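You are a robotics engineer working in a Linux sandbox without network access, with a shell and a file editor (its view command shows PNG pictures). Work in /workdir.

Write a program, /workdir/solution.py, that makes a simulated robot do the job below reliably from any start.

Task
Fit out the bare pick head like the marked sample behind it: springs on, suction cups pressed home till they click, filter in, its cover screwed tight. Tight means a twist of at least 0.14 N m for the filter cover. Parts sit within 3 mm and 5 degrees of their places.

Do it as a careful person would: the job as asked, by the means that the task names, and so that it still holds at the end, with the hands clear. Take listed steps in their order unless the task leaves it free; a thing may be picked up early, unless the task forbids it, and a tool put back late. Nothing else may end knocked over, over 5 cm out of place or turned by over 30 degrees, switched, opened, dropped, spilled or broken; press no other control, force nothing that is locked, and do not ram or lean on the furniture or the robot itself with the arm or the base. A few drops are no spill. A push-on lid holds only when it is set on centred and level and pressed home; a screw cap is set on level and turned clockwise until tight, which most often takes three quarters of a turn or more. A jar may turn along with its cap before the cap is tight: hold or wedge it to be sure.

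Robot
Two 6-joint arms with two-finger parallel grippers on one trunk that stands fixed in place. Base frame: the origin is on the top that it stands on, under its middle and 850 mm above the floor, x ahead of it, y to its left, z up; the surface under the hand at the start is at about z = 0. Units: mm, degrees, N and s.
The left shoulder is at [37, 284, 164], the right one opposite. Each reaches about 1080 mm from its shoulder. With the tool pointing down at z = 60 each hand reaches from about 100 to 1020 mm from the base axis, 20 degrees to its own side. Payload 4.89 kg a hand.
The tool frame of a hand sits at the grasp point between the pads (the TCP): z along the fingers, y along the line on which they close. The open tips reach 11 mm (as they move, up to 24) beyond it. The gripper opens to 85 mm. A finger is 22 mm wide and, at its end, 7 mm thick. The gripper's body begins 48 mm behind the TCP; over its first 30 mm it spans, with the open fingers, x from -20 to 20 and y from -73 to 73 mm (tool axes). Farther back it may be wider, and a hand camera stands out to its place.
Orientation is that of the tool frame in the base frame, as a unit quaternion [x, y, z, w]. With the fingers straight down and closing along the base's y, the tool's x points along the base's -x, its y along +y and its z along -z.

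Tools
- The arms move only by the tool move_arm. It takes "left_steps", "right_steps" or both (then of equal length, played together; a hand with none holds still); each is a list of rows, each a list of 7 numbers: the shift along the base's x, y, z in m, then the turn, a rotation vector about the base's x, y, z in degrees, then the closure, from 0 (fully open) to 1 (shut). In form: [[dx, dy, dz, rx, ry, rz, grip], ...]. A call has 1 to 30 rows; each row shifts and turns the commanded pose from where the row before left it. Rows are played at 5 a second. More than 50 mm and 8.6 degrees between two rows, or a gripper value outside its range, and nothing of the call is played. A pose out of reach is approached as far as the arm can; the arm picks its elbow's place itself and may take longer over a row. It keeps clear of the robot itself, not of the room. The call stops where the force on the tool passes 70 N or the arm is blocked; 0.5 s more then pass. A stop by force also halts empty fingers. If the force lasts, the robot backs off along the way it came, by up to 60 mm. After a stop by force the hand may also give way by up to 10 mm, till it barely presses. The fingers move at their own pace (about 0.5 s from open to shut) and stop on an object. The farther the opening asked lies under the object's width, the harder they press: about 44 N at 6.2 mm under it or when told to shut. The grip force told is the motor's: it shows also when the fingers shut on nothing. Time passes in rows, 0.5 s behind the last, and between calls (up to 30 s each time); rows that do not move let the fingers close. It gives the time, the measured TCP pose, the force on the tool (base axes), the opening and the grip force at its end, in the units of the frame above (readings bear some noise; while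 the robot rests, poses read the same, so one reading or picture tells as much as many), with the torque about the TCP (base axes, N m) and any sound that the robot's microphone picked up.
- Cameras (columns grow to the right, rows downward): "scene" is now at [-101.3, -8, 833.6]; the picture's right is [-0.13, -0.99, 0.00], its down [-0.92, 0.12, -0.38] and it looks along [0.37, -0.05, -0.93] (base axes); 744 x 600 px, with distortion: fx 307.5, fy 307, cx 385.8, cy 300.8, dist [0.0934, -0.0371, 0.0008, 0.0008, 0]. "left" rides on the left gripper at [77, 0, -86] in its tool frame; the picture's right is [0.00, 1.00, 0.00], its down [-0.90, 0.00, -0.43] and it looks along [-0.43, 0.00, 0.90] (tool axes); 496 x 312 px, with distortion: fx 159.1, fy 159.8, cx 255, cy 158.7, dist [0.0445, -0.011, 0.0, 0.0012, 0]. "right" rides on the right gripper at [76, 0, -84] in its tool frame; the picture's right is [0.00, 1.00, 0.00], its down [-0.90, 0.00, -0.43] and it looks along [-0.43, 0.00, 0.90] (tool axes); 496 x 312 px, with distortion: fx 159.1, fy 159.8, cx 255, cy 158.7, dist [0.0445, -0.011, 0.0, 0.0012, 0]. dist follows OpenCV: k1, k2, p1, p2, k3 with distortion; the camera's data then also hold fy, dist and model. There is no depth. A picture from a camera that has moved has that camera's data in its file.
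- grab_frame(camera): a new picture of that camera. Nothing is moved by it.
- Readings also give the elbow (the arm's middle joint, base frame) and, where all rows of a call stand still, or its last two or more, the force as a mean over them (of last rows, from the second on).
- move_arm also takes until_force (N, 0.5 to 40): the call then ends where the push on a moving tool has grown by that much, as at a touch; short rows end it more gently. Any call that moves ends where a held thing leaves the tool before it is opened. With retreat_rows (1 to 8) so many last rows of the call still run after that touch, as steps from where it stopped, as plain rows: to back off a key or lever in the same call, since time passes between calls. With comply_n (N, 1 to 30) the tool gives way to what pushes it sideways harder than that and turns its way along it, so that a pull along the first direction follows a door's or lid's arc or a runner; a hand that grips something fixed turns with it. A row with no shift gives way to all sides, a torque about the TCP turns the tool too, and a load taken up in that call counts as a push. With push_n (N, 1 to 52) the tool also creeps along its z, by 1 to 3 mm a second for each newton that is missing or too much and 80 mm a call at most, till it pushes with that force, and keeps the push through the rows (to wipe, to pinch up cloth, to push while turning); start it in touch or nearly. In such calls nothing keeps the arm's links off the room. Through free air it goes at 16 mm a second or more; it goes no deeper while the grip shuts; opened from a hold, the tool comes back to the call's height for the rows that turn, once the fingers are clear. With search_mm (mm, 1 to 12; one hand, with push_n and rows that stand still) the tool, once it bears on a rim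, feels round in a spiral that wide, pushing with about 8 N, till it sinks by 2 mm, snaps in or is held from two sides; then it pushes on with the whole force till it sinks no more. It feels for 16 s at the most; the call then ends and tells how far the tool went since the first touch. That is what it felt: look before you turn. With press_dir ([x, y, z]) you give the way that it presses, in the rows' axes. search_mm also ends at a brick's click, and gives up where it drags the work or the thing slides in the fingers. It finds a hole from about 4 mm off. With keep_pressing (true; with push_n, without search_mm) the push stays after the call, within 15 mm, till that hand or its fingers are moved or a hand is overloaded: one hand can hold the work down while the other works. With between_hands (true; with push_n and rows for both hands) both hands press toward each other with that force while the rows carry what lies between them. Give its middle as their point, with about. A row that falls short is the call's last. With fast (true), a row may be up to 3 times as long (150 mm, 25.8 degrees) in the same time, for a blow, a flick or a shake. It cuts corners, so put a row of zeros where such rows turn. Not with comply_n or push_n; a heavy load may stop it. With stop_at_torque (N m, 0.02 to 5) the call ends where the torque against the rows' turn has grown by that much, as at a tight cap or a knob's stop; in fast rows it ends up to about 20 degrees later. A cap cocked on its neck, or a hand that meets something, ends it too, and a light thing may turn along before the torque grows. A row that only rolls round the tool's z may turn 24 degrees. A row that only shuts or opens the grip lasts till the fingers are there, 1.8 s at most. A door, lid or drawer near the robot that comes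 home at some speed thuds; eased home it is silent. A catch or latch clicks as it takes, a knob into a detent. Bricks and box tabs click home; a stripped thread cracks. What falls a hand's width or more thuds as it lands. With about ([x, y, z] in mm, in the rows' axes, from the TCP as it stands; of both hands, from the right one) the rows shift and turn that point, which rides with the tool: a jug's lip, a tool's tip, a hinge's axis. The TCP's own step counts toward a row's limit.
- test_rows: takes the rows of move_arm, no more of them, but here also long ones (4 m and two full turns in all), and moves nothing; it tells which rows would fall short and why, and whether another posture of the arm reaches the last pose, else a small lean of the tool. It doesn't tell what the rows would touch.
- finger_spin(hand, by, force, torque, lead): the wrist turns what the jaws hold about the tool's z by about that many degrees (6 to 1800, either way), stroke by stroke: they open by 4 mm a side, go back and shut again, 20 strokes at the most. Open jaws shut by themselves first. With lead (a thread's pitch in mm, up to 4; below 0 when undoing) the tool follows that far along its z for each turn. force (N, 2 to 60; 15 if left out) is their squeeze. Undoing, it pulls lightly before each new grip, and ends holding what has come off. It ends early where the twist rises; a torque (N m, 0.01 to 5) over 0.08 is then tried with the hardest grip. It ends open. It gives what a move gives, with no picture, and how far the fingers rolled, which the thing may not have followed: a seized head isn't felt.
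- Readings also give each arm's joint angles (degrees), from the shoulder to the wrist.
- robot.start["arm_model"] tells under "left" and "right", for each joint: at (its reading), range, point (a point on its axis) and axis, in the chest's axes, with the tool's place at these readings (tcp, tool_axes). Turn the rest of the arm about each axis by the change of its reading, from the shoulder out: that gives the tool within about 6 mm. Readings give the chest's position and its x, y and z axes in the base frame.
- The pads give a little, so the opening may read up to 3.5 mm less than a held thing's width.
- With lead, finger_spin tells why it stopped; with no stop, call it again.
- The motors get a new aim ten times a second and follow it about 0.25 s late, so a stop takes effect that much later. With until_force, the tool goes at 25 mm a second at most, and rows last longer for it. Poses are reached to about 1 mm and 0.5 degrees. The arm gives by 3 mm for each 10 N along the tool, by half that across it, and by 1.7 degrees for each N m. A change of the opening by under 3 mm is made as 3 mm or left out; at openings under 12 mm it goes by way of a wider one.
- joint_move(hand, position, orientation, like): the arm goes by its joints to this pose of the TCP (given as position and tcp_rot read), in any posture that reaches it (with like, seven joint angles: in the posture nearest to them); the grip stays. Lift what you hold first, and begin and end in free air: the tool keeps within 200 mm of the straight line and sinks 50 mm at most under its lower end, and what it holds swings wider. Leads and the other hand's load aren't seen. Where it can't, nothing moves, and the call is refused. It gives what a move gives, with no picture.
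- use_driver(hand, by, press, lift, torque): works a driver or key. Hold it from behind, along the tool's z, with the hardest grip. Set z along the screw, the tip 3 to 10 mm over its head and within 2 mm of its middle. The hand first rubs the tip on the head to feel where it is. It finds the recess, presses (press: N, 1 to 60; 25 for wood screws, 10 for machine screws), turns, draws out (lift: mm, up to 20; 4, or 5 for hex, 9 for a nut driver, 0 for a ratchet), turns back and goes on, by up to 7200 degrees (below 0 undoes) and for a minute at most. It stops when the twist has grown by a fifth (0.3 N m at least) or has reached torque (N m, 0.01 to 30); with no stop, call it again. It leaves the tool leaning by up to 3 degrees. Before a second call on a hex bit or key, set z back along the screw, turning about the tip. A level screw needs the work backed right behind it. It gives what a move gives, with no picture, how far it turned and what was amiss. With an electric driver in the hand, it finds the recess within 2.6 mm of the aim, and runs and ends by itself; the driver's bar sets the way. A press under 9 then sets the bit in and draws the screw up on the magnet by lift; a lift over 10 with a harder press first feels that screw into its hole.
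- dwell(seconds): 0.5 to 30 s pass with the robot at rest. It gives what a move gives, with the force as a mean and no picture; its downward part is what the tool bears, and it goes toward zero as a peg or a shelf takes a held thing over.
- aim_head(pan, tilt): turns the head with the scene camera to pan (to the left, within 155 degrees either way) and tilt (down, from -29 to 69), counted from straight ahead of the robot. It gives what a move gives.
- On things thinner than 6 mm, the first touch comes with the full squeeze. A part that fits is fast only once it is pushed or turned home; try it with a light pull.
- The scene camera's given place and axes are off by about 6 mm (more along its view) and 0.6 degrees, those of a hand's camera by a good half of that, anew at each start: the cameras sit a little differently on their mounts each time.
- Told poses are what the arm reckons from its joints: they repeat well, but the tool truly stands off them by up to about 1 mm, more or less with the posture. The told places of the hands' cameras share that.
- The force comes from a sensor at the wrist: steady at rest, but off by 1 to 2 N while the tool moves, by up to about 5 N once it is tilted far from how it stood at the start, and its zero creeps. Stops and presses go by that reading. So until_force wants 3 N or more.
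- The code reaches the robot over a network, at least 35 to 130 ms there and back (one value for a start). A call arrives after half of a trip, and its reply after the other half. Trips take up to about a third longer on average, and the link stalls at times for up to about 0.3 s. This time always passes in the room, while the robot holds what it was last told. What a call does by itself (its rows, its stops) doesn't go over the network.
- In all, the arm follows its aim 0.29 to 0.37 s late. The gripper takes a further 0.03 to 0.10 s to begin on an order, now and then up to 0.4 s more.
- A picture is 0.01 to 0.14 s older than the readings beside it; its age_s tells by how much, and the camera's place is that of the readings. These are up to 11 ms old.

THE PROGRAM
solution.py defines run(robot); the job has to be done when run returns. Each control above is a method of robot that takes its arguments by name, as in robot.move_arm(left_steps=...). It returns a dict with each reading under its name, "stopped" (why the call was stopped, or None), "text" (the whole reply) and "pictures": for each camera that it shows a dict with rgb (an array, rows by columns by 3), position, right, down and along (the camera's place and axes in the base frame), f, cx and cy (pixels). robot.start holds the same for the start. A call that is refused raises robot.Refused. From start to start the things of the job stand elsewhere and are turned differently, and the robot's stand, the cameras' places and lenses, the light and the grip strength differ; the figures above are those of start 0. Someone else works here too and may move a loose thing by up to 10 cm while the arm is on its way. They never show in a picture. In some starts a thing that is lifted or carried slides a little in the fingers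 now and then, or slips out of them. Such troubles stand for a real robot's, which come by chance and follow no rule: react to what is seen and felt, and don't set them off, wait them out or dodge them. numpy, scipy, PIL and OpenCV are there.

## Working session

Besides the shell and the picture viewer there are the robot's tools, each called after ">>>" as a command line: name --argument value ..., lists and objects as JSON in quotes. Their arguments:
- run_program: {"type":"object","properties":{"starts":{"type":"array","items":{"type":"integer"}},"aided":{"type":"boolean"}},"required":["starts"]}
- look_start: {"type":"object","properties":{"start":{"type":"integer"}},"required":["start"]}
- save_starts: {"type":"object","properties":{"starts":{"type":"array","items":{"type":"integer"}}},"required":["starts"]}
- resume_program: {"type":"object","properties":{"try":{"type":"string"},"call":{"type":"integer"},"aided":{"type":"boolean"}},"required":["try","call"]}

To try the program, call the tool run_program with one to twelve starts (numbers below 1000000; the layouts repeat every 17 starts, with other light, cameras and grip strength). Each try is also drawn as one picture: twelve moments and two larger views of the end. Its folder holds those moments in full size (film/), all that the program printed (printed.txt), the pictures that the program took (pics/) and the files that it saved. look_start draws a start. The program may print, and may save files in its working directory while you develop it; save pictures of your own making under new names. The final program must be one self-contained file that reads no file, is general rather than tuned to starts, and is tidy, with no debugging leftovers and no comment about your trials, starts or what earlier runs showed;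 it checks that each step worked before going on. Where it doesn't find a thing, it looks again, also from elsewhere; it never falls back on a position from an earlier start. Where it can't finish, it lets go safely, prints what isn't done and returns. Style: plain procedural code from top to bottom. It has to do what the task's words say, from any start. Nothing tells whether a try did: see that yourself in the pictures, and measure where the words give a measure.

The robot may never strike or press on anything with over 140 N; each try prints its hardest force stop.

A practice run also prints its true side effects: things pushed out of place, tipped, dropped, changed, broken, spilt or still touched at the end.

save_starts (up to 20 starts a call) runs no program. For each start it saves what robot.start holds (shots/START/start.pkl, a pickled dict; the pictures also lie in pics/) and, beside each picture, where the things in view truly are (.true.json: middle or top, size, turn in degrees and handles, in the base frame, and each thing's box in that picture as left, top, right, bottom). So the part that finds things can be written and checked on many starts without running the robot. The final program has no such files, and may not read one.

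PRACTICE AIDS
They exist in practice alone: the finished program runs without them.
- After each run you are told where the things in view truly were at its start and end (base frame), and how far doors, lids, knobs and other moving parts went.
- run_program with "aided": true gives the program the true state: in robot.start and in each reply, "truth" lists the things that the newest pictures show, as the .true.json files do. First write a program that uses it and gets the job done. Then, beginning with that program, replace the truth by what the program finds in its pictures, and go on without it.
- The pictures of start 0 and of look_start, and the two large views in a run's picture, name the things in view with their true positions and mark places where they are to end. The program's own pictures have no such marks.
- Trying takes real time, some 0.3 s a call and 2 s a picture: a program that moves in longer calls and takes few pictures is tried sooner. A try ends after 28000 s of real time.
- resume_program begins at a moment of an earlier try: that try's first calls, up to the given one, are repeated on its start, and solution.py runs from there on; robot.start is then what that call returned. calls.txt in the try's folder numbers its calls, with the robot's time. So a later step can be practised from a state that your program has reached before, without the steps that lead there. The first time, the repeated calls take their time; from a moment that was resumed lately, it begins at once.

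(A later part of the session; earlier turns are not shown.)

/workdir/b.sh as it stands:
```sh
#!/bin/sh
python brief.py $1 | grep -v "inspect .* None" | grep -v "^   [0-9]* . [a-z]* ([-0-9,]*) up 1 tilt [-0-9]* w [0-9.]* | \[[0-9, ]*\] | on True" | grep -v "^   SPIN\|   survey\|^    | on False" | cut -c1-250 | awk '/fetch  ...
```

>>> run_program --starts '[58,63,64,65,66,67,68,69]' --aided true

```text
start 58: the program ran to its end; ended at 1385 s after 1087 calls; force stops 0; side effects: none; picture: runs/026_start58/film.png
truly, at the start (base frame, mm): spindle spring middle [253.0, 354.0, 15.0], turned 110.0 degrees; spindle spring middle [295.0, 236.0, 23.0], turned -74.0 degrees; spindle spring middle [316.0, 151.0, 7.0], turned 16.0 degrees; filter cartridge middle [183.0, 227.0, 13.0], turned 169.0 degrees; suction cup middle [159.0, -126.0, 10.0], turned -59.0 degrees; suction cup middle [259.0, -260.0, 10.0], turned 42.0 degrees; filter cover middle [332.0, -207.0, 19.0], turned -99.0 degrees; main switch middle [528.0, -295.0, 66.0], turned to 90.0 degrees (shut 0.0, open 90.0); start button middle [462.0, -295.0, 62.0], slid to -0.0 (shut 0.0, open 4.0); tarnished contact middle [465.0, -125.0, 5.0], turned 80.0 degrees; yellow rework tray middle [450.0, -140.0, 14.0], turned -90.0 degrees; tarnished contact middle [438.0, -189.0, 5.0], turned 86.0 degrees; tarnished contact middle [465.0, -91.0, 5.0], turned -95.0 degrees; tarnished contact middle [430.0, -157.0, 5.0], turned -90.0 degrees; copper contact middle [500.0, 354.0, 5.0], turned 81.0 degrees; copper contact middle [500.0, 388.0, 5.0], turned -95.0 degrees
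truly, at the end (base frame, mm): spindle spring middle [275.0, 26.0, 43.0], turned 20.0 degrees; spindle spring middle [275.0, 78.0, 43.0], turned -125.0 degrees; spindle spring middle [275.0, -26.0, 43.0], turned 55.0 degrees; filter cartridge middle [183.0, 227.0, 13.0], turned 169.0 degrees; suction cup middle [275.0, 78.0, 68.0], turned -59.0 degrees; suction cup middle [302.0, -199.0, 10.0], turned 72.0 degrees; suction cup middle [275.0, 26.0, 68.0], turned -75.0 degrees; filter cover middle [332.0, -207.0, 19.0], turned -99.0 degrees; emergency stop middle [460.0, -560.0, 78.0], slid to 0.0 (shut 0.0, open 8.0); parts scale tare button middle [394.0, -995.0, 19.0], slid to -0.0 (shut 0.0, open 2.0)
truly, parts that move: main switch turns from 0 (shut) to 90 (open) degrees: 90 at the start, 90 to 90 on the way, 90 at the end; start button slides from 0 (shut) to 4 (open) mm: -0 at the start, -0 to -0 on the way, -0 at the end; emergency stop slides from 0 (shut) to 8 (open) mm: 0 at the start, 0 to 0 on the way, 0 at the end; stop button slides from 0 (shut) to 4 (open) mm: -0 at the start, -0 to -0 on the way, -0 at the end; speed dial turns from -60 (shut) to 60 (open) degrees: 0 at the start, 0 to 0 on the way, 0 at the end; direction switch turns from -45 (shut) to 45 (open) degrees: 45 at the start, 45 to 45 on the way, 45 at the end; zero button slides from 0 (shut) to 4 (open) mm: -0 at the start, -0 to -0 on the way, -0 at the end; hood lamp switch turns from 0 (shut) to 90 (open) degrees: 90 at the start, 90 to 90 on the way, 90 at the end
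dropped; trying again
dropped; trying again
no cup is to be seen within reach; trying again
no cup is to be seen within reach; trying again
no cup is to be seen within reach; trying again
no cup is to be seen within reach; trying again
no cup is to be seen within reach; trying again
no cup is to be seen within reach; trying again
no cup is to be seen within reach; trying again
no cup is to be seen within reach; trying again
Stopped: the cup could not be fitted. Not fitted: cup, filter, cover.

start 63: the program ran to its end; ended at 621 s after 403 calls; force stops 0; side effects: none; picture: runs/026_start63/film.png
truly, at the start (base frame, mm): spindle spring middle [277.0, 654.0, 15.0], turned -159.0 degrees; spindle spring middle [269.0, 541.0, 23.0], turned -82.0 degrees; spindle spring middle [338.0, 392.0, 15.0], turned 104.0 degrees; filter cartridge middle [123.0, 685.0, 13.0], turned -32.0 degrees; suction cup middle [355.0, 229.0, 10.0], turned -175.0 degrees; suction cup middle [364.0, 120.0, 10.0], turned -115.0 degrees; suction cup middle [110.0, 4.0, 10.0], turned 95.0 degrees; filter cover middle [362.0, 45.0, 19.0], turned -145.0 degrees; start button middle [462.0, 5.0, 62.0], slid to -0.0 (shut 0.0, open 4.0); main switch middle [528.0, 5.0, 66.0], turned to 90.0 degrees (shut 0.0, open 90.0); stop button middle [462.0, -75.0, 62.0], slid to -0.0 (shut 0.0, open 4.0); speed dial middle [528.0, -75.0, 66.0], turned to 0.0 degrees (shut -60.0, open 60.0); zero button middle [462.0, -155.0, 62.0], slid to -0.0 (shut 0.0, open 4.0); direction switch middle [528.0, -155.0, 66.0], turned to 45.0 degrees (shut -45.0, open 45.0); tarnished contact middle [438.0, 111.0, 5.0], turned 86.0 degrees; tarnished contact middle [430.0, 143.0, 5.0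], turned -90.0 degrees
truly, at the end (base frame, mm): spindle spring middle [275.0, 274.0, 43.0], turned 51.0 degrees; spindle spring middle [275.0, 378.0, 43.0], turned -84.0 degrees; spindle spring middle [275.0, 326.0, 43.0], turned 149.0 degrees; filter cartridge middle [275.0, 222.0, 48.0], turned 162.0 degrees; suction cup middle [275.0, 274.0, 68.0], turned 138.0 degrees; suction cup middle [275.0, 326.0, 68.0], turned -88.0 degrees; suction cup middle [275.0, 378.0, 68.0], turned -52.0 degrees; filter cover middle [275.0, 222.0, 47.0], turned -157.0 degrees; steel parts dish middle [260.0, -840.0, 21.0], turned -90.0 degrees; parts scale tare button middle [394.0, -695.0, 19.0], slid to -0.0 (shut 0.0, open 2.0); peg board middle [269.0, 541.0, 9.0], turned -82.0 degrees
truly, parts that move: start button slides from 0 (shut) to 4 (open) mm: -0 at the start, -0 to -0 on the way, -0 at the end; main switch turns from 0 (shut) to 90 (open) degrees: 90 at the start, 90 to 90 on the way, 90 at the end; stop button slides from 0 (shut) to 4 (open) mm: -0 at the start, -0 to -0 on the way, -0 at the end; speed dial turns from -60 (shut) to 60 (open) degrees: 0 at the start, 0 to 0 on the way, 0 at the end; zero button slides from 0 (shut) to 4 (open) mm: -0 at the start, -0 to -0 on the way, -0 at the end; direction switch turns from -45 (shut) to 45 (open) degrees: 45 at the start, 45 to 45 on the way, 45 at the end; parts scale tare button slides from 0 (shut) to 2 (open) mm: -0 at the start, -0 to -0 on the way, -0 at the end; emergency stop slides from 0 (shut) to 8 (open) mm: 0 at the start, 0 to 0 on the way, 0 at the end
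dropped; trying again

start 64: the program ran to its end; ended at 900 s after 613 calls; force stops 0; side effects: none; picture: runs/026_start64/film.png
truly, at the start (base frame, mm): spindle spring middle [83.0, 246.0, 23.0], turned -54.0 degrees; spindle spring middle [121.0, 222.0, 23.0], turned 21.0 degrees; spindle spring middle [149.0, 157.0, 23.0], turned 46.0 degrees; filter cartridge middle [243.0, 254.0, 13.0], turned 32.0 degrees; suction cup middle [151.0, -6.0, 10.0], turned -87.0 degrees; suction cup middle [99.0, -58.0, 10.0], turned -81.0 degrees; suction cup middle [128.0, -220.0, 10.0], turned 144.0 degrees; filter cover middle [340.0, -44.0, 19.0], turned 48.0 degrees; main switch middle [528.0, -195.0, 66.0], turned to 90.0 degrees (shut 0.0, open 90.0); start button middle [462.0, -195.0, 62.0], slid to -0.0 (shut 0.0, open 4.0); speed dial middle [528.0, -275.0, 66.0], turned to 0.0 degrees (shut -60.0, open 60.0); tarnished contact middle [465.0, -25.0, 5.0], turned 80.0 degrees; yellow rework tray middle [450.0, -40.0, 14.0], turned -90.0 degrees; tarnished contact middle [438.0, -89.0, 5.0], turned 86.0 degrees; tarnished contact middle [465.0, 9.0, 5.0], turned -95.0 degrees; tarnished contact middle [430.0, -57.0, 5.0], turned -90.0 degrees
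truly, at the end (base frame, mm): spindle spring middle [276.0, 74.0, 43.0], turned 79.0 degrees; spindle spring middle [275.0, 125.0, 43.0], turned -9.0 degrees; spindle spring middle [275.0, 178.0, 43.0], turned 30.0 degrees; filter cartridge middle [275.0, 21.0, 48.0], turned 17.0 degrees; suction cup middle [275.0, 74.0, 68.0], turned -105.0 degrees; suction cup middle [275.0, 126.0, 68.0], turned 16.0 degrees; suction cup middle [275.0, 178.0, 68.0], turned 171.0 degrees; filter cover middle [275.0, 22.0, 48.0], turned 97.0 degrees; parts scale tare button middle [394.0, -895.0, 19.0], slid to -0.0 (shut 0.0, open 2.0); steel parts dish middle [260.0, -1040.0, 21.0], turned -90.0 degrees; parts scale middle [480.0, -840.0, 9.0], turned -90.0 degrees
truly, parts that move: main switch turns from 0 (shut) to 90 (open) degrees: 90 at the start, 90 to 90 on the way, 90 at the end; start button slides from 0 (shut) to 4 (open) mm: -0 at the start, -0 to -0 on the way, -0 at the end; speed dial turns from -60 (shut) to 60 (open) degrees: 0 at the start, 0 to 0 on the way, 0 at the end; stop button slides from 0 (shut) to 4 (open) mm: -0 at the start, -0 to -0 on the way, -0 at the end; zero button slides from 0 (shut) to 4 (open) mm: -0 at the start, -0 to -0 on the way, -0 at the end; emergency stop slides from 0 (shut) to 8 (open) mm: 0 at the start, 0 to 0 on the way, 0 at the end; direction switch turns from -45 (shut) to 45 (open) degrees: 45 at the start, 45 to 45 on the way, 45 at the end; hood lamp switch turns from 0 (shut) to 90 (open) degrees: 90 at the start, 90 to 90 on the way, 90 at the end
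dropped; trying again
the cup is not in the fingers; trying again

start 65: the program ran to its end; ended at 1165 s after 821 calls; force stops 0; side effects: none; picture: runs/026_start65/film.png
truly, at the start (base frame, mm): spindle spring middle [172.0, 270.0, 23.0], turned -123.0 degrees; spindle spring middle [148.0, 232.0, 23.0], turned -123.0 degrees; spindle spring middle [166.0, 90.0, 15.0], turned -158.0 degrees; filter cartridge middle [193.0, 44.0, 13.0], turned 63.0 degrees; suction cup middle [135.0, -126.0, 10.0], turned -115.0 degrees; suction cup middle [125.0, -192.0, 10.0], turned -119.0 degrees; suction cup middle [248.0, -331.0, 10.0], turned -106.0 degrees; filter cover middle [304.0, -260.0, 19.0], turned 117.0 degrees; main switch middle [528.0, -295.0, 66.0], turned to 90.0 degrees (shut 0.0, open 90.0); start button middle [462.0, -295.0, 62.0], slid to -0.0 (shut 0.0, open 4.0); speed dial middle [528.0, -375.0, 66.0], turned to 0.0 degrees (shut -60.0, open 60.0); stop button middle [462.0, -375.0, 62.0], slid to -0.0 (shut 0.0, open 4.0); tarnished contact middle [438.0, -189.0, 5.0], turned 86.0 degrees; direction switch middle [528.0, -455.0, 66.0], turned to 45.0 degrees (shut -45.0, open 45.0); yellow rework tray middle [450.0, -140.0, 14.0], turned -90.0 degrees; tarnished contact middle [465.0, -125.0, 5.0], turned 80.0 degrees
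truly, at the end (base frame, mm): spindle spring middle [275.0, 78.0, 43.0], turned -148.0 degrees; spindle spring middle [275.0, -26.0, 43.0], turned -175.0 degrees; filter cartridge middle [275.0, -78.0, 48.0], turned 48.0 degrees; suction cup middle [275.0, -26.0, 68.0], turned 66.0 degrees; suction cup middle [275.0, 78.0, 68.0], turned -121.0 degrees; suction cup middle [275.0, 26.0, 68.0], turned -46.0 degrees; filter cover middle [275.0, -78.0, 47.0], turned 151.0 degrees; emergency stop middle [460.0, -560.0, 78.0], slid to 0.0 (shut 0.0, open 8.0); parts scale tare button middle [394.0, -995.0, 19.0], slid to -0.0 (shut 0.0, open 2.0)
truly, parts that move: main switch turns from 0 (shut) to 90 (open) degrees: 90 at the start, 90 to 90 on the way, 90 at the end; start button slides from 0 (shut) to 4 (open) mm: -0 at the start, -0 to -0 on the way, -0 at the end; speed dial turns from -60 (shut) to 60 (open) degrees: 0 at the start, 0 to 0 on the way, 0 at the end; stop button slides from 0 (shut) to 4 (open) mm: -0 at the start, -0 to -0 on the way, -0 at the end; direction switch turns from -45 (shut) to 45 (open) degrees: 45 at the start, 45 to 45 on the way, 45 at the end; emergency stop slides from 0 (shut) to 8 (open) mm: 0 at the start, 0 to 0 on the way, 0 at the end; zero button slides from 0 (shut) to 4 (open) mm: -0 at the start, -0 to -0 on the way, -0 at the end; hood lamp switch turns from 0 (shut) to 90 (open) degrees: 90 at the start, 90 to 90 on the way, 90 at the end
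dropped; trying again
dropped; trying again
the cup cannot be stood upright; trying again
the right hand did not get where it was sent (stopped in row 12 (right hand): the held thing left the tool; the commanded pose is now the measured one); trying again
dropped; trying again

start 66: the program ran to its end; ended at 1029 s after 702 calls; force stops 0; side effects: none; picture: runs/026_start66/film.png
truly, at the start (base frame, mm): spindle spring middle [202.0, 300.0, 23.0], turned -74.0 degrees; spindle spring middle [214.0, 257.0, 23.0], turned -74.0 degrees; spindle spring middle [248.0, 197.0, 23.0], turned -111.0 degrees; filter cartridge middle [113.0, 80.0, 13.0], turned -54.0 degrees; suction cup middle [161.0, -201.0, 10.0], turned -95.0 degrees; suction cup middle [276.0, -282.0, 10.0], turned -61.0 degrees; suction cup middle [332.0, -337.0, 10.0], turned 34.0 degrees; filter cover middle [178.0, -101.0, 19.0], turned -66.0 degrees; main switch middle [528.0, -295.0, 66.0], turned to 90.0 degrees (shut 0.0, open 90.0); start button middle [462.0, -295.0, 62.0], slid to -0.0 (shut 0.0, open 4.0); speed dial middle [528.0, -375.0, 66.0], turned to 0.0 degrees (shut -60.0, open 60.0); stop button middle [462.0, -375.0, 62.0], slid to -0.0 (shut 0.0, open 4.0); direction switch middle [528.0, -455.0, 66.0], turned to 45.0 degrees (shut -45.0, open 45.0); copper contact middle [500.0, 354.0, 5.0], turned 81.0 degrees; tarnished contact middle [438.0, -189.0, 5.0], turned 86.0 degrees; copper contact middle [470.0, 354.0, 5.0], turned 97.0 degrees
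truly, at the end (base frame, mm): spindle spring middle [275.0, 78.0, 43.0], turned -106.0 degrees; spindle spring middle [274.0, -26.0, 43.0], turned -1.0 degrees; spindle spring middle [275.0, 27.0, 43.0], turned -63.0 degrees; filter cartridge middle [274.0, -78.0, 48.0], turned -24.0 degrees; suction cup middle [275.0, -26.0, 68.0], turned 165.0 degrees; suction cup middle [275.0, 26.0, 68.0], turned -29.0 degrees; suction cup middle [275.0, 78.0, 68.0], turned 92.0 degrees; filter cover middle [275.0, -78.0, 47.0], turned -62.0 degrees; emergency stop middle [460.0, -560.0, 78.0], slid to 0.0 (shut 0.0, open 8.0); parts scale tare button middle [394.0, -995.0, 19.0], slid to -0.0 (shut 0.0, open 2.0)
truly, parts that move: main switch turns from 0 (shut) to 90 (open) degrees: 90 at the start, 90 to 90 on the way, 90 at the end; start button slides from 0 (shut) to 4 (open) mm: -0 at the start, -0 to -0 on the way, -0 at the end; speed dial turns from -60 (shut) to 60 (open) degrees: 0 at the start, 0 to 0 on the way, 0 at the end; stop button slides from 0 (shut) to 4 (open) mm: -0 at the start, -0 to -0 on the way, -0 at the end; direction switch turns from -45 (shut) to 45 (open) degrees: 45 at the start, 45 to 45 on the way, 45 at the end; emergency stop slides from 0 (shut) to 8 (open) mm: 0 at the start, 0 to 0 on the way, 0 at the end; zero button slides from 0 (shut) to 4 (open) mm: -0 at the start, -0 to -0 on the way, -0 at the end; hood lamp switch turns from 0 (shut) to 90 (open) degrees: 90 at the start, 90 to 90 on the way, 90 at the end
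dropped; trying again
dropped; trying again
dropped; trying again
the filter is not in the fingers; trying again

start 67: the program ran to its end; ended at 1215 s after 955 calls; force stops 0; side effects: none; picture: runs/026_start67/film.png
truly, at the start (base frame, mm): spindle spring middle [306.0, 283.0, 15.0], turned 60.0 degrees; spindle spring middle [189.0, 198.0, 23.0], turned 106.0 degrees; spindle spring middle [208.0, 145.0, 7.0], turned 173.0 degrees; filter cartridge middle [50.0, 266.0, 13.0], turned 3.0 degrees; suction cup middle [162.0, -79.0, 10.0], turned -67.0 degrees; suction cup middle [253.0, -189.0, 10.0], turned -104.0 degrees; suction cup middle [211.0, -335.0, 10.0], turned -92.0 degrees; filter cover middle [287.0, -243.0, 19.0], turned -109.0 degrees; main switch middle [478.0, -295.0, 66.0], turned to 90.0 degrees (shut 0.0, open 90.0); start button middle [412.0, -295.0, 62.0], slid to -0.0 (shut 0.0, open 4.0); speed dial middle [478.0, -375.0, 66.0], turned to 0.0 degrees (shut -60.0, open 60.0); tarnished contact middle [415.0, -125.0, 5.0], turned 80.0 degrees; yellow rework tray middle [400.0, -140.0, 14.0], turned -90.0 degrees; tarnished contact middle [388.0, -189.0, 5.0], turned 86.0 degrees; copper contact middle [625.0, -69.0, 7.0], turned -91.0 degrees; tarnished contact middle [415.0, -91.0, 5.0], turned -95.0 degrees
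truly, at the end (base frame, mm): spindle spring middle [225.0, 78.0, 43.0], turned 0.0 degrees; spindle spring middle [219.0, 119.0, 21.0], turned 106.0 degrees; spindle spring middle [226.0, 26.0, 43.0], turned 25.0 degrees; filter cartridge middle [50.0, 266.0, 13.0], turned 3.0 degrees; suction cup middle [162.0, -79.0, 10.0], turned -67.0 degrees; suction cup middle [253.0, -189.0, 10.0], turned -104.0 degrees; suction cup middle [211.0, -335.0, 10.0], turned -92.0 degrees; filter cover middle [287.0, -243.0, 19.0], turned -109.0 degrees; emergency stop middle [410.0, -560.0, 78.0], slid to 0.0 (shut 0.0, open 8.0); parts scale tare button middle [344.0, -995.0, 19.0], slid to -0.0 (shut 0.0, open 2.0); parts scale middle [430.0, -940.0, 9.0], turned -90.0 degrees; hood lamp switch middle [478.0, -560.0, 66.0], turned to 90.0 degrees (shut 0.0, open 90.0)
truly, parts that move: main switch turns from 0 (shut) to 90 (open) degrees: 90 at the start, 90 to 90 on the way, 90 at the end; start button slides from 0 (shut) to 4 (open) mm: -0 at the start, -0 to -0 on the way, -0 at the end; speed dial turns from -60 (shut) to 60 (open) degrees: 0 at the start, 0 to 0 on the way, 0 at the end; emergency stop slides from 0 (shut) to 8 (open) mm: 0 at the start, 0 to 0 on the way, 0 at the end; hood lamp switch turns from 0 (shut) to 90 (open) degrees: 90 at the start, 90 to 90 on the way, 90 at the end; stop button slides from 0 (shut) to 4 (open) mm: -0 at the start, -0 to -0 on the way, -0 at the end; direction switch turns from -45 (shut) to 45 (open) degrees: 45 at the start, 45 to 45 on the way, 45 at the end; zero button slides from 0 (shut) to 4 (open) mm: -0 at the start, -0 to -0 on the way, -0 at the end
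dropped; trying again
no spring is to be seen within reach; trying again
no spring is to be seen within reach; trying again
no spring is to be seen within reach; trying again
no spring is to be seen within reach; trying again
no spring is to be seen within reach; trying again
no spring is to be seen within reach; trying again
no spring is to be seen within reach; trying again
no spring is to be seen within reach; trying again
Stopped: the spring could not be fitted. Not fitted: spring, cup, cup, cup, filter, cover.

start 68: the program ran to its end; ended at 525 s after 337 calls; force stops 0; side effects: none; picture: runs/026_start68/film.png
truly, at the start (base frame, mm): spindle spring middle [135.0, 232.0, 23.0], turned -55.0 degrees; spindle spring middle [165.0, 177.0, 23.0], turned 103.0 degrees; filter cartridge middle [410.0, -25.0, 13.0], turned -93.0 degrees; suction cup middle [123.0, -98.0, 10.0], turned 52.0 degrees; suction cup middle [127.0, -205.0, 10.0], turned -121.0 degrees; filter cover middle [283.0, -233.0, 19.0], turned -87.0 degrees; main switch middle [528.0, -295.0, 66.0], turned to 90.0 degrees (shut 0.0, open 90.0); start button middle [462.0, -295.0, 62.0], slid to -0.0 (shut 0.0, open 4.0); tarnished contact middle [465.0, -125.0, 5.0], turned 80.0 degrees; yellow rework tray middle [450.0, -140.0, 14.0], turned -90.0 degrees; tarnished contact middle [438.0, -189.0, 5.0], turned 86.0 degrees; tarnished contact middle [465.0, -91.0, 5.0], turned -95.0 degrees; tarnished contact middle [430.0, -157.0, 5.0], turned -90.0 degrees; speed dial middle [528.0, -375.0, 66.0], turned to 0.0 degrees (shut -60.0, open 60.0); stop button middle [462.0, -375.0, 62.0], slid to -0.0 (shut 0.0, open 4.0); copper contact middle [675.0, -69.0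, 7.0], turned -91.0 degrees
truly, at the end (base frame, mm): spindle spring middle [275.0, -26.0, 43.0], turned 95.0 degrees; spindle spring middle [275.0, 78.0, 43.0], turned -85.0 degrees; spindle spring middle [275.0, 27.0, 43.0], turned 75.0 degrees; filter cartridge middle [275.0, -77.0, 48.0], turned -83.0 degrees; suction cup middle [275.0, 26.0, 68.0], turned 35.0 degrees; suction cup middle [275.0, 78.0, 68.0], turned -107.0 degrees; suction cup middle [275.0, -26.0, 68.0], turned 179.0 degrees; filter cover middle [275.0, -78.0, 48.0], turned -51.0 degrees; emergency stop middle [460.0, -560.0, 78.0], slid to 0.0 (shut 0.0, open 8.0); parts scale tare button middle [394.0, -995.0, 19.0], slid to -0.0 (shut 0.0, open 2.0)
truly, parts that move: main switch turns from 0 (shut) to 90 (open) degrees: 90 at the start, 90 to 90 on the way, 90 at the end; start button slides from 0 (shut) to 4 (open) mm: -0 at the start, -0 to -0 on the way, -0 at the end; speed dial turns from -60 (shut) to 60 (open) degrees: 0 at the start, 0 to 0 on the way, 0 at the end; stop button slides from 0 (shut) to 4 (open) mm: -0 at the start, -0 to -0 on the way, -0 at the end; emergency stop slides from 0 (shut) to 8 (open) mm: 0 at the start, 0 to 0 on the way, 0 at the end; zero button slides from 0 (shut) to 4 (open) mm: -0 at the start, -0 to -0 on the way, -0 at the end; direction switch turns from -45 (shut) to 45 (open) degrees: 45 at the start, 45 to 45 on the way, 45 at the end; hood lamp switch turns from 0 (shut) to 90 (open) degrees: 90 at the start, 90 to 90 on the way, 90 at the end
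dropped; trying again

start 69: the program ran to its end; ended at 1293 s after 1014 calls; force stops 0; side effects: none; picture: runs/026_start69/film.png
truly, at the start (base frame, mm): spindle spring middle [300.0, 289.0, 23.0], turned -85.0 degrees; spindle spring middle [293.0, 241.0, 23.0], turned 44.0 degrees; filter cartridge middle [116.0, 220.0, 13.0], turned 110.0 degrees; suction cup middle [176.0, -160.0, 10.0], turned -90.0 degrees; suction cup middle [318.0, -220.0, 10.0], turned -71.0 degrees; suction cup middle [237.0, -124.0, 10.0], turned -97.0 degrees; filter cover middle [353.0, -81.0, 19.0], turned -92.0 degrees; copper contact middle [500.0, 505.0, 5.0], turned -90.0 degrees; copper contact middle [470.0, 506.0, 5.0], turned -80.0 degrees; copper contact middle [500.0, 471.0, 5.0], turned 81.0 degrees; copper contact middle [470.0, 471.0, 5.0], turned 85.0 degrees; copper contact middle [440.0, 503.0, 5.0], turned -84.0 degrees; blue parts tray middle [470.0, 455.0, 14.0], turned -90.0 degrees; main switch middle [528.0, -245.0, 66.0], turned to 90.0 degrees (shut 0.0, open 90.0); copper contact middle [440.0, 471.0, 5.0], turned 86.0 degrees; copper contact middle [500.0, 438.0, 5.0], turned -95.0 degrees
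truly, at the end (base frame, mm): spindle spring middle [275.0, 24.0, 43.0], turned 0.0 degrees; spindle spring middle [275.0, 77.0, 43.0], turned -145.0 degrees; spindle spring middle [276.0, 128.0, 43.0], turned -1.0 degrees; filter cartridge middle [116.0, 220.0, 13.0], turned 110.0 degrees; suction cup middle [275.0, 76.0, 68.0], turned -90.0 degrees; suction cup middle [329.0, -61.0, 8.0], turned 24.0 degrees; suction cup middle [275.0, 128.0, 68.0], turned -73.0 degrees; filter cover middle [353.0, -81.0, 19.0], turned -92.0 degrees; parts scale tare button middle [394.0, -945.0, 19.0], slid to -0.0 (shut 0.0, open 2.0); parts scale middle [480.0, -890.0, 9.0], turned -90.0 degrees
truly, parts that move: main switch turns from 0 (shut) to 90 (open) degrees: 90 at the start, 90 to 90 on the way, 90 at the end; start button slides from 0 (shut) to 4 (open) mm: -0 at the start, -0 to -0 on the way, -0 at the end; stop button slides from 0 (shut) to 4 (open) mm: -0 at the start, -0 to -0 on the way, -0 at the end; speed dial turns from -60 (shut) to 60 (open) degrees: 0 at the start, 0 to 0 on the way, 0 at the end; direction switch turns from -45 (shut) to 45 (open) degrees: 45 at the start, 45 to 45 on the way, 45 at the end; zero button slides from 0 (shut) to 4 (open) mm: -0 at the start, -0 to -0 on the way, -0 at the end; emergency stop slides from 0 (shut) to 8 (open) mm: 0 at the start, 0 to 0 on the way, 0 at the end; hood lamp switch turns from 0 (shut) to 90 (open) degrees: 90 at the start, 90 to 90 on the way, 90 at the end
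dropped; trying again
no cup is to be seen within reach; trying again
no cup is to be seen within reach; trying again
no cup is to be seen within reach; trying again
no cup is to be seen within reach; trying again
no cup is to be seen within reach; trying again
no cup is to be seen within reach; trying again
no cup is to be seen within reach; trying again
no cup is to be seen within reach; trying again
Stopped: the cup could not be fitted. Not fitted: cup, filter, cover.
```

```bash
cd /workdir; ls; wc -l src/*; cat build.sh; ./b.sh 026
```

```text
an1.py
b.sh
base.py
brief.py
build.sh
cal.pkl
cal4.pkl
data.py
drop_test.py
dropped.py
e1.py
e2.py
exp.py
exp_base.py
fit1.py
fit2.py
fit3.py
lib.py
maps.pkl
notes.sh
out.sh
pics
runs
sheet.py
shots
show.py
solution.py
src
src_v1
start0
sub.py
t_a.py
t_b.py
t_c.py
t_cal.py
t_d.py
t_e.py
t_f.py
t_g.py
t_h.py
t_id.py
t_map.py
t_prof.py
v1.py
v2.py
view
vis0.py
zoom.py
   53 src/a_top.py
  211 src/b_motion.py
  141 src/c_camera.py
  200 src/d_bench.py
   84 src/dev_collect.py
   86 src/e_parts.py
  167 src/f_plan.py
  384 src/g_job.py
   72 src/z_dev.py
 1398 total
#!/bin/sh
cd /workdir
if [ "$1" = final ]; then cat src/[a-g]_*.py > solution.py; else cat src/[a-g]_*.py src/z_dev.py $1 > solution.py; fi
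python3 -c "import ast;ast.parse(open('/workdir/solution.py').read())"
== runs/026_start58
   102 l spring (295,236) up 1 tilt -0 w 14.0
   DROP spring at [295.6 236.  149.8]
   # 114 ['mount'] move_arm None ['heard: thud']
   # 116 mount RAISED Mishap('dropped')
   227 l spring (316,150) up 0 tilt -20 w 14.0 | [55, 50] | on True 0.23000000417232513
   281 r cup (260,-261) up 1 tilt 0 w 13.1
   DROP cup at [ 302.6 -199.1  150.2]
   # 291 ['mount'] move_arm None ['heard: thud']
   # 293 mount RAISED Mishap('dropped')
   348 r cup (89,-264) up 1 tilt 32 w 12.9 | ERR [-2.2, -0.3, 0.6] tilt 1 | [98, 86] | on True -0.75
   # 396 fetch RAISED Mishap('no cup is to be seen within reach')
   # 467 fetch RAISED Mishap('no cup is to be seen within reach')
== runs/026_start63
   83 l spring (269,541) up 1 tilt -0 w 13.3
   DROP spring at [268.9 539.8 149.9]
   # 93 ['mount'] move_arm None ['heard: thud']
   # 95 mount RAISED Mishap('dropped')
   #375-401 t615 screw_cover left -> None dev [0.25, 0.6] [-0.02, -0.03, 0.25]
== runs/026_start64
   210 r cup (100,-59) up 1 tilt 0 w 13.6
   DROP cup at [125.6  -6.5 150. ]
   # 221 ['mount'] move_arm None ['heard: thud']
   # 223 mount RAISED Mishap('dropped')
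   # 295 pick RAISED Mishap('the cup is not in the fingers')
   403 r cup (109,-33) up 0 tilt -0 w 13.6 | put down
   419 r cup (175,-41) up 0 tilt -25 w 13.6 | put down
   470 l cup (215,38) up 0 tilt 10 w 13.6 | put down
   487 l cup (173,82) up 0 tilt -25 w 13.6 | put down
   #583-610 t892 screw_cover right -> None dev [0.25, 0.3] [0.0, -0.03, 0.17, 0.21, 0.21, 0.25]
== runs/026_start65
   105 l spring (173,270) up 1 tilt 12 w 13.7 | ERR [0.4, -0.1, -1.6] tilt 0 | [70, 65] | on True 0.09000000357627869
   160 l spring (167,90) up 1 tilt -0 w 13.7
   DROP spring at [166.9  90.7 117. ]
   # 172 mount RAISED Mishap('dropped')
   269 r cup (136,-126) up 1 tilt 0 w 13.7
   DROP cup at [155.  -90.5 150.2]
   # 279 ['mount'] move_arm None ['heard: thud']
   # 281 mount RAISED Mishap('dropped')
   392 r cup (174,-59) up -1 tilt -32 w 13.2 | put down
   409 r cup (174,-34) up -1 tilt -32 w 13.7 | put down
   425 r cup (173,-36) up -1 tilt -32 w 13.7 | put down
   443 r cup (173,-36) up -1 tilt -32 w 13.7 | put down
   459 r cup (172,-35) up -1 tilt -32 w 13.7 | put down
   477 r cup (173,-36) up -1 tilt -32 w 13.7 | put down
   # 490 fetch RAISED Mishap('the cup cannot be stood upright')
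   542 r cup (173,-36) up -1 tilt -32 w 13.7
   # 551 ['carry'] move_arm stopped in row 12 (right hand): the held thing left the tool; the commanded pose is now the measured one ['heard: thud']
   # 551 carry RAISED Mishap('the right hand did not get where it was sent (stopped in row 12 (right hand): the held thing left the tool; the commanded pose is now the measured one)')
   637 r cup (153,-185) up 0 tilt -25 w 13.7 | put down
   716 r cover (304,-260) up 1 tilt -0 w 32.8
   DROP cover at [ 312.9 -227.8  149.8]
   # 726 ['mount'] move_arm None ['heard: thud']
   # 728 mount RAISED Mishap('dropped')
   #801-819 t1158 screw_cover right -> None dev [0.44, 0.3] [0.01, 0.02, 0.44]
== runs/026_start66
   130 l spring (214,257) up 1 tilt 12 w 14.0
   DROP spring at [241.5 229.6 149. ]
   # 141 ['mount'] move_arm None ['heard: thud']
   # 143 mount RAISED Mishap('dropped')
   238 l spring (269,229) up 0 tilt 35 w 14.0 | [94, 94, 93, 54] | on True 0.09000000357627869
   313 r cup (161,-201) up 1 tilt 12 w 13.2
   DROP cup at [ 163.3 -199.3  114.8]
   # 323 ['mount'] move_arm None ['heard: thud']
   # 325 mount RAISED Mishap('dropped')
   408 r cup (190,-150) up 0 tilt -5 w 13.2 | put down
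   424 r cup (172,0) up 0 tilt -25 w 13.2 | put down
   472 l filter (113,81) up 1 tilt -0 w 17.2
   DROP filter at [112.5  80.9 115.1]
   # 484 mount RAISED Mishap('dropped')
   # 545 ['pick'] move_arm stopped in row 3 (left hand): the held thing left the tool; the commanded pose is now the measured one []
   # 546 pick RAISED Mishap('the filter is not in the fingers')
   #669-700 t1022 screw_cover right -> None dev [0.24, 0.6] [0.03, 0.0, 0.16, 0.18, 0.15, 0.21, 0.2, 0.18, 0.19, 0.22, 0.21, 0.21, 0.22, 0.21, 0.24]
== runs/026_start67
   102 l spring (188,199) up 1 tilt -0 w 13.7
   DROP spring at [218.9 119.5 150.8]
   # 112 ['mount'] move_arm None ['heard: thud']
   # 114 mount RAISED Mishap('dropped')
   212 l spring (208,147) up 0 tilt -0 w 14.0 | put down
   229 l spring (118,118) up 0 tilt -40 w 14.0 | [59, 55] | on True 0.23000000417232513
   # 269 fetch RAISED Mishap('no spring is to be seen within reach')
   # 345 fetch RAISED Mishap('no spring is to be seen within reach')
== runs/026_start68
   265 r filter (410,-25) up 1 tilt -0 w 17.5
   DROP filter at [275.7 -77.7 149.9]
   # 277 mount RAISED Mishap('dropped')
    | on True 0.3499999940395355
   #310-335 t518 screw_cover right -> None dev [0.23, 0.4] [0.0, -0.01, 0.2, 0.23]
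== runs/026_start69
   209 r cup (318,-220) up 1 tilt 0 w 13.2
   DROP cup at [325.5 -76.8 149.9]
   # 220 ['mount'] move_arm None ['heard: thud']
   # 222 mount RAISED Mishap('dropped')
   # 330 fetch RAISED Mishap('no cup is to be seen within reach')
   # 398 fetch RAISED Mishap('no cup is to be seen within reach')
```

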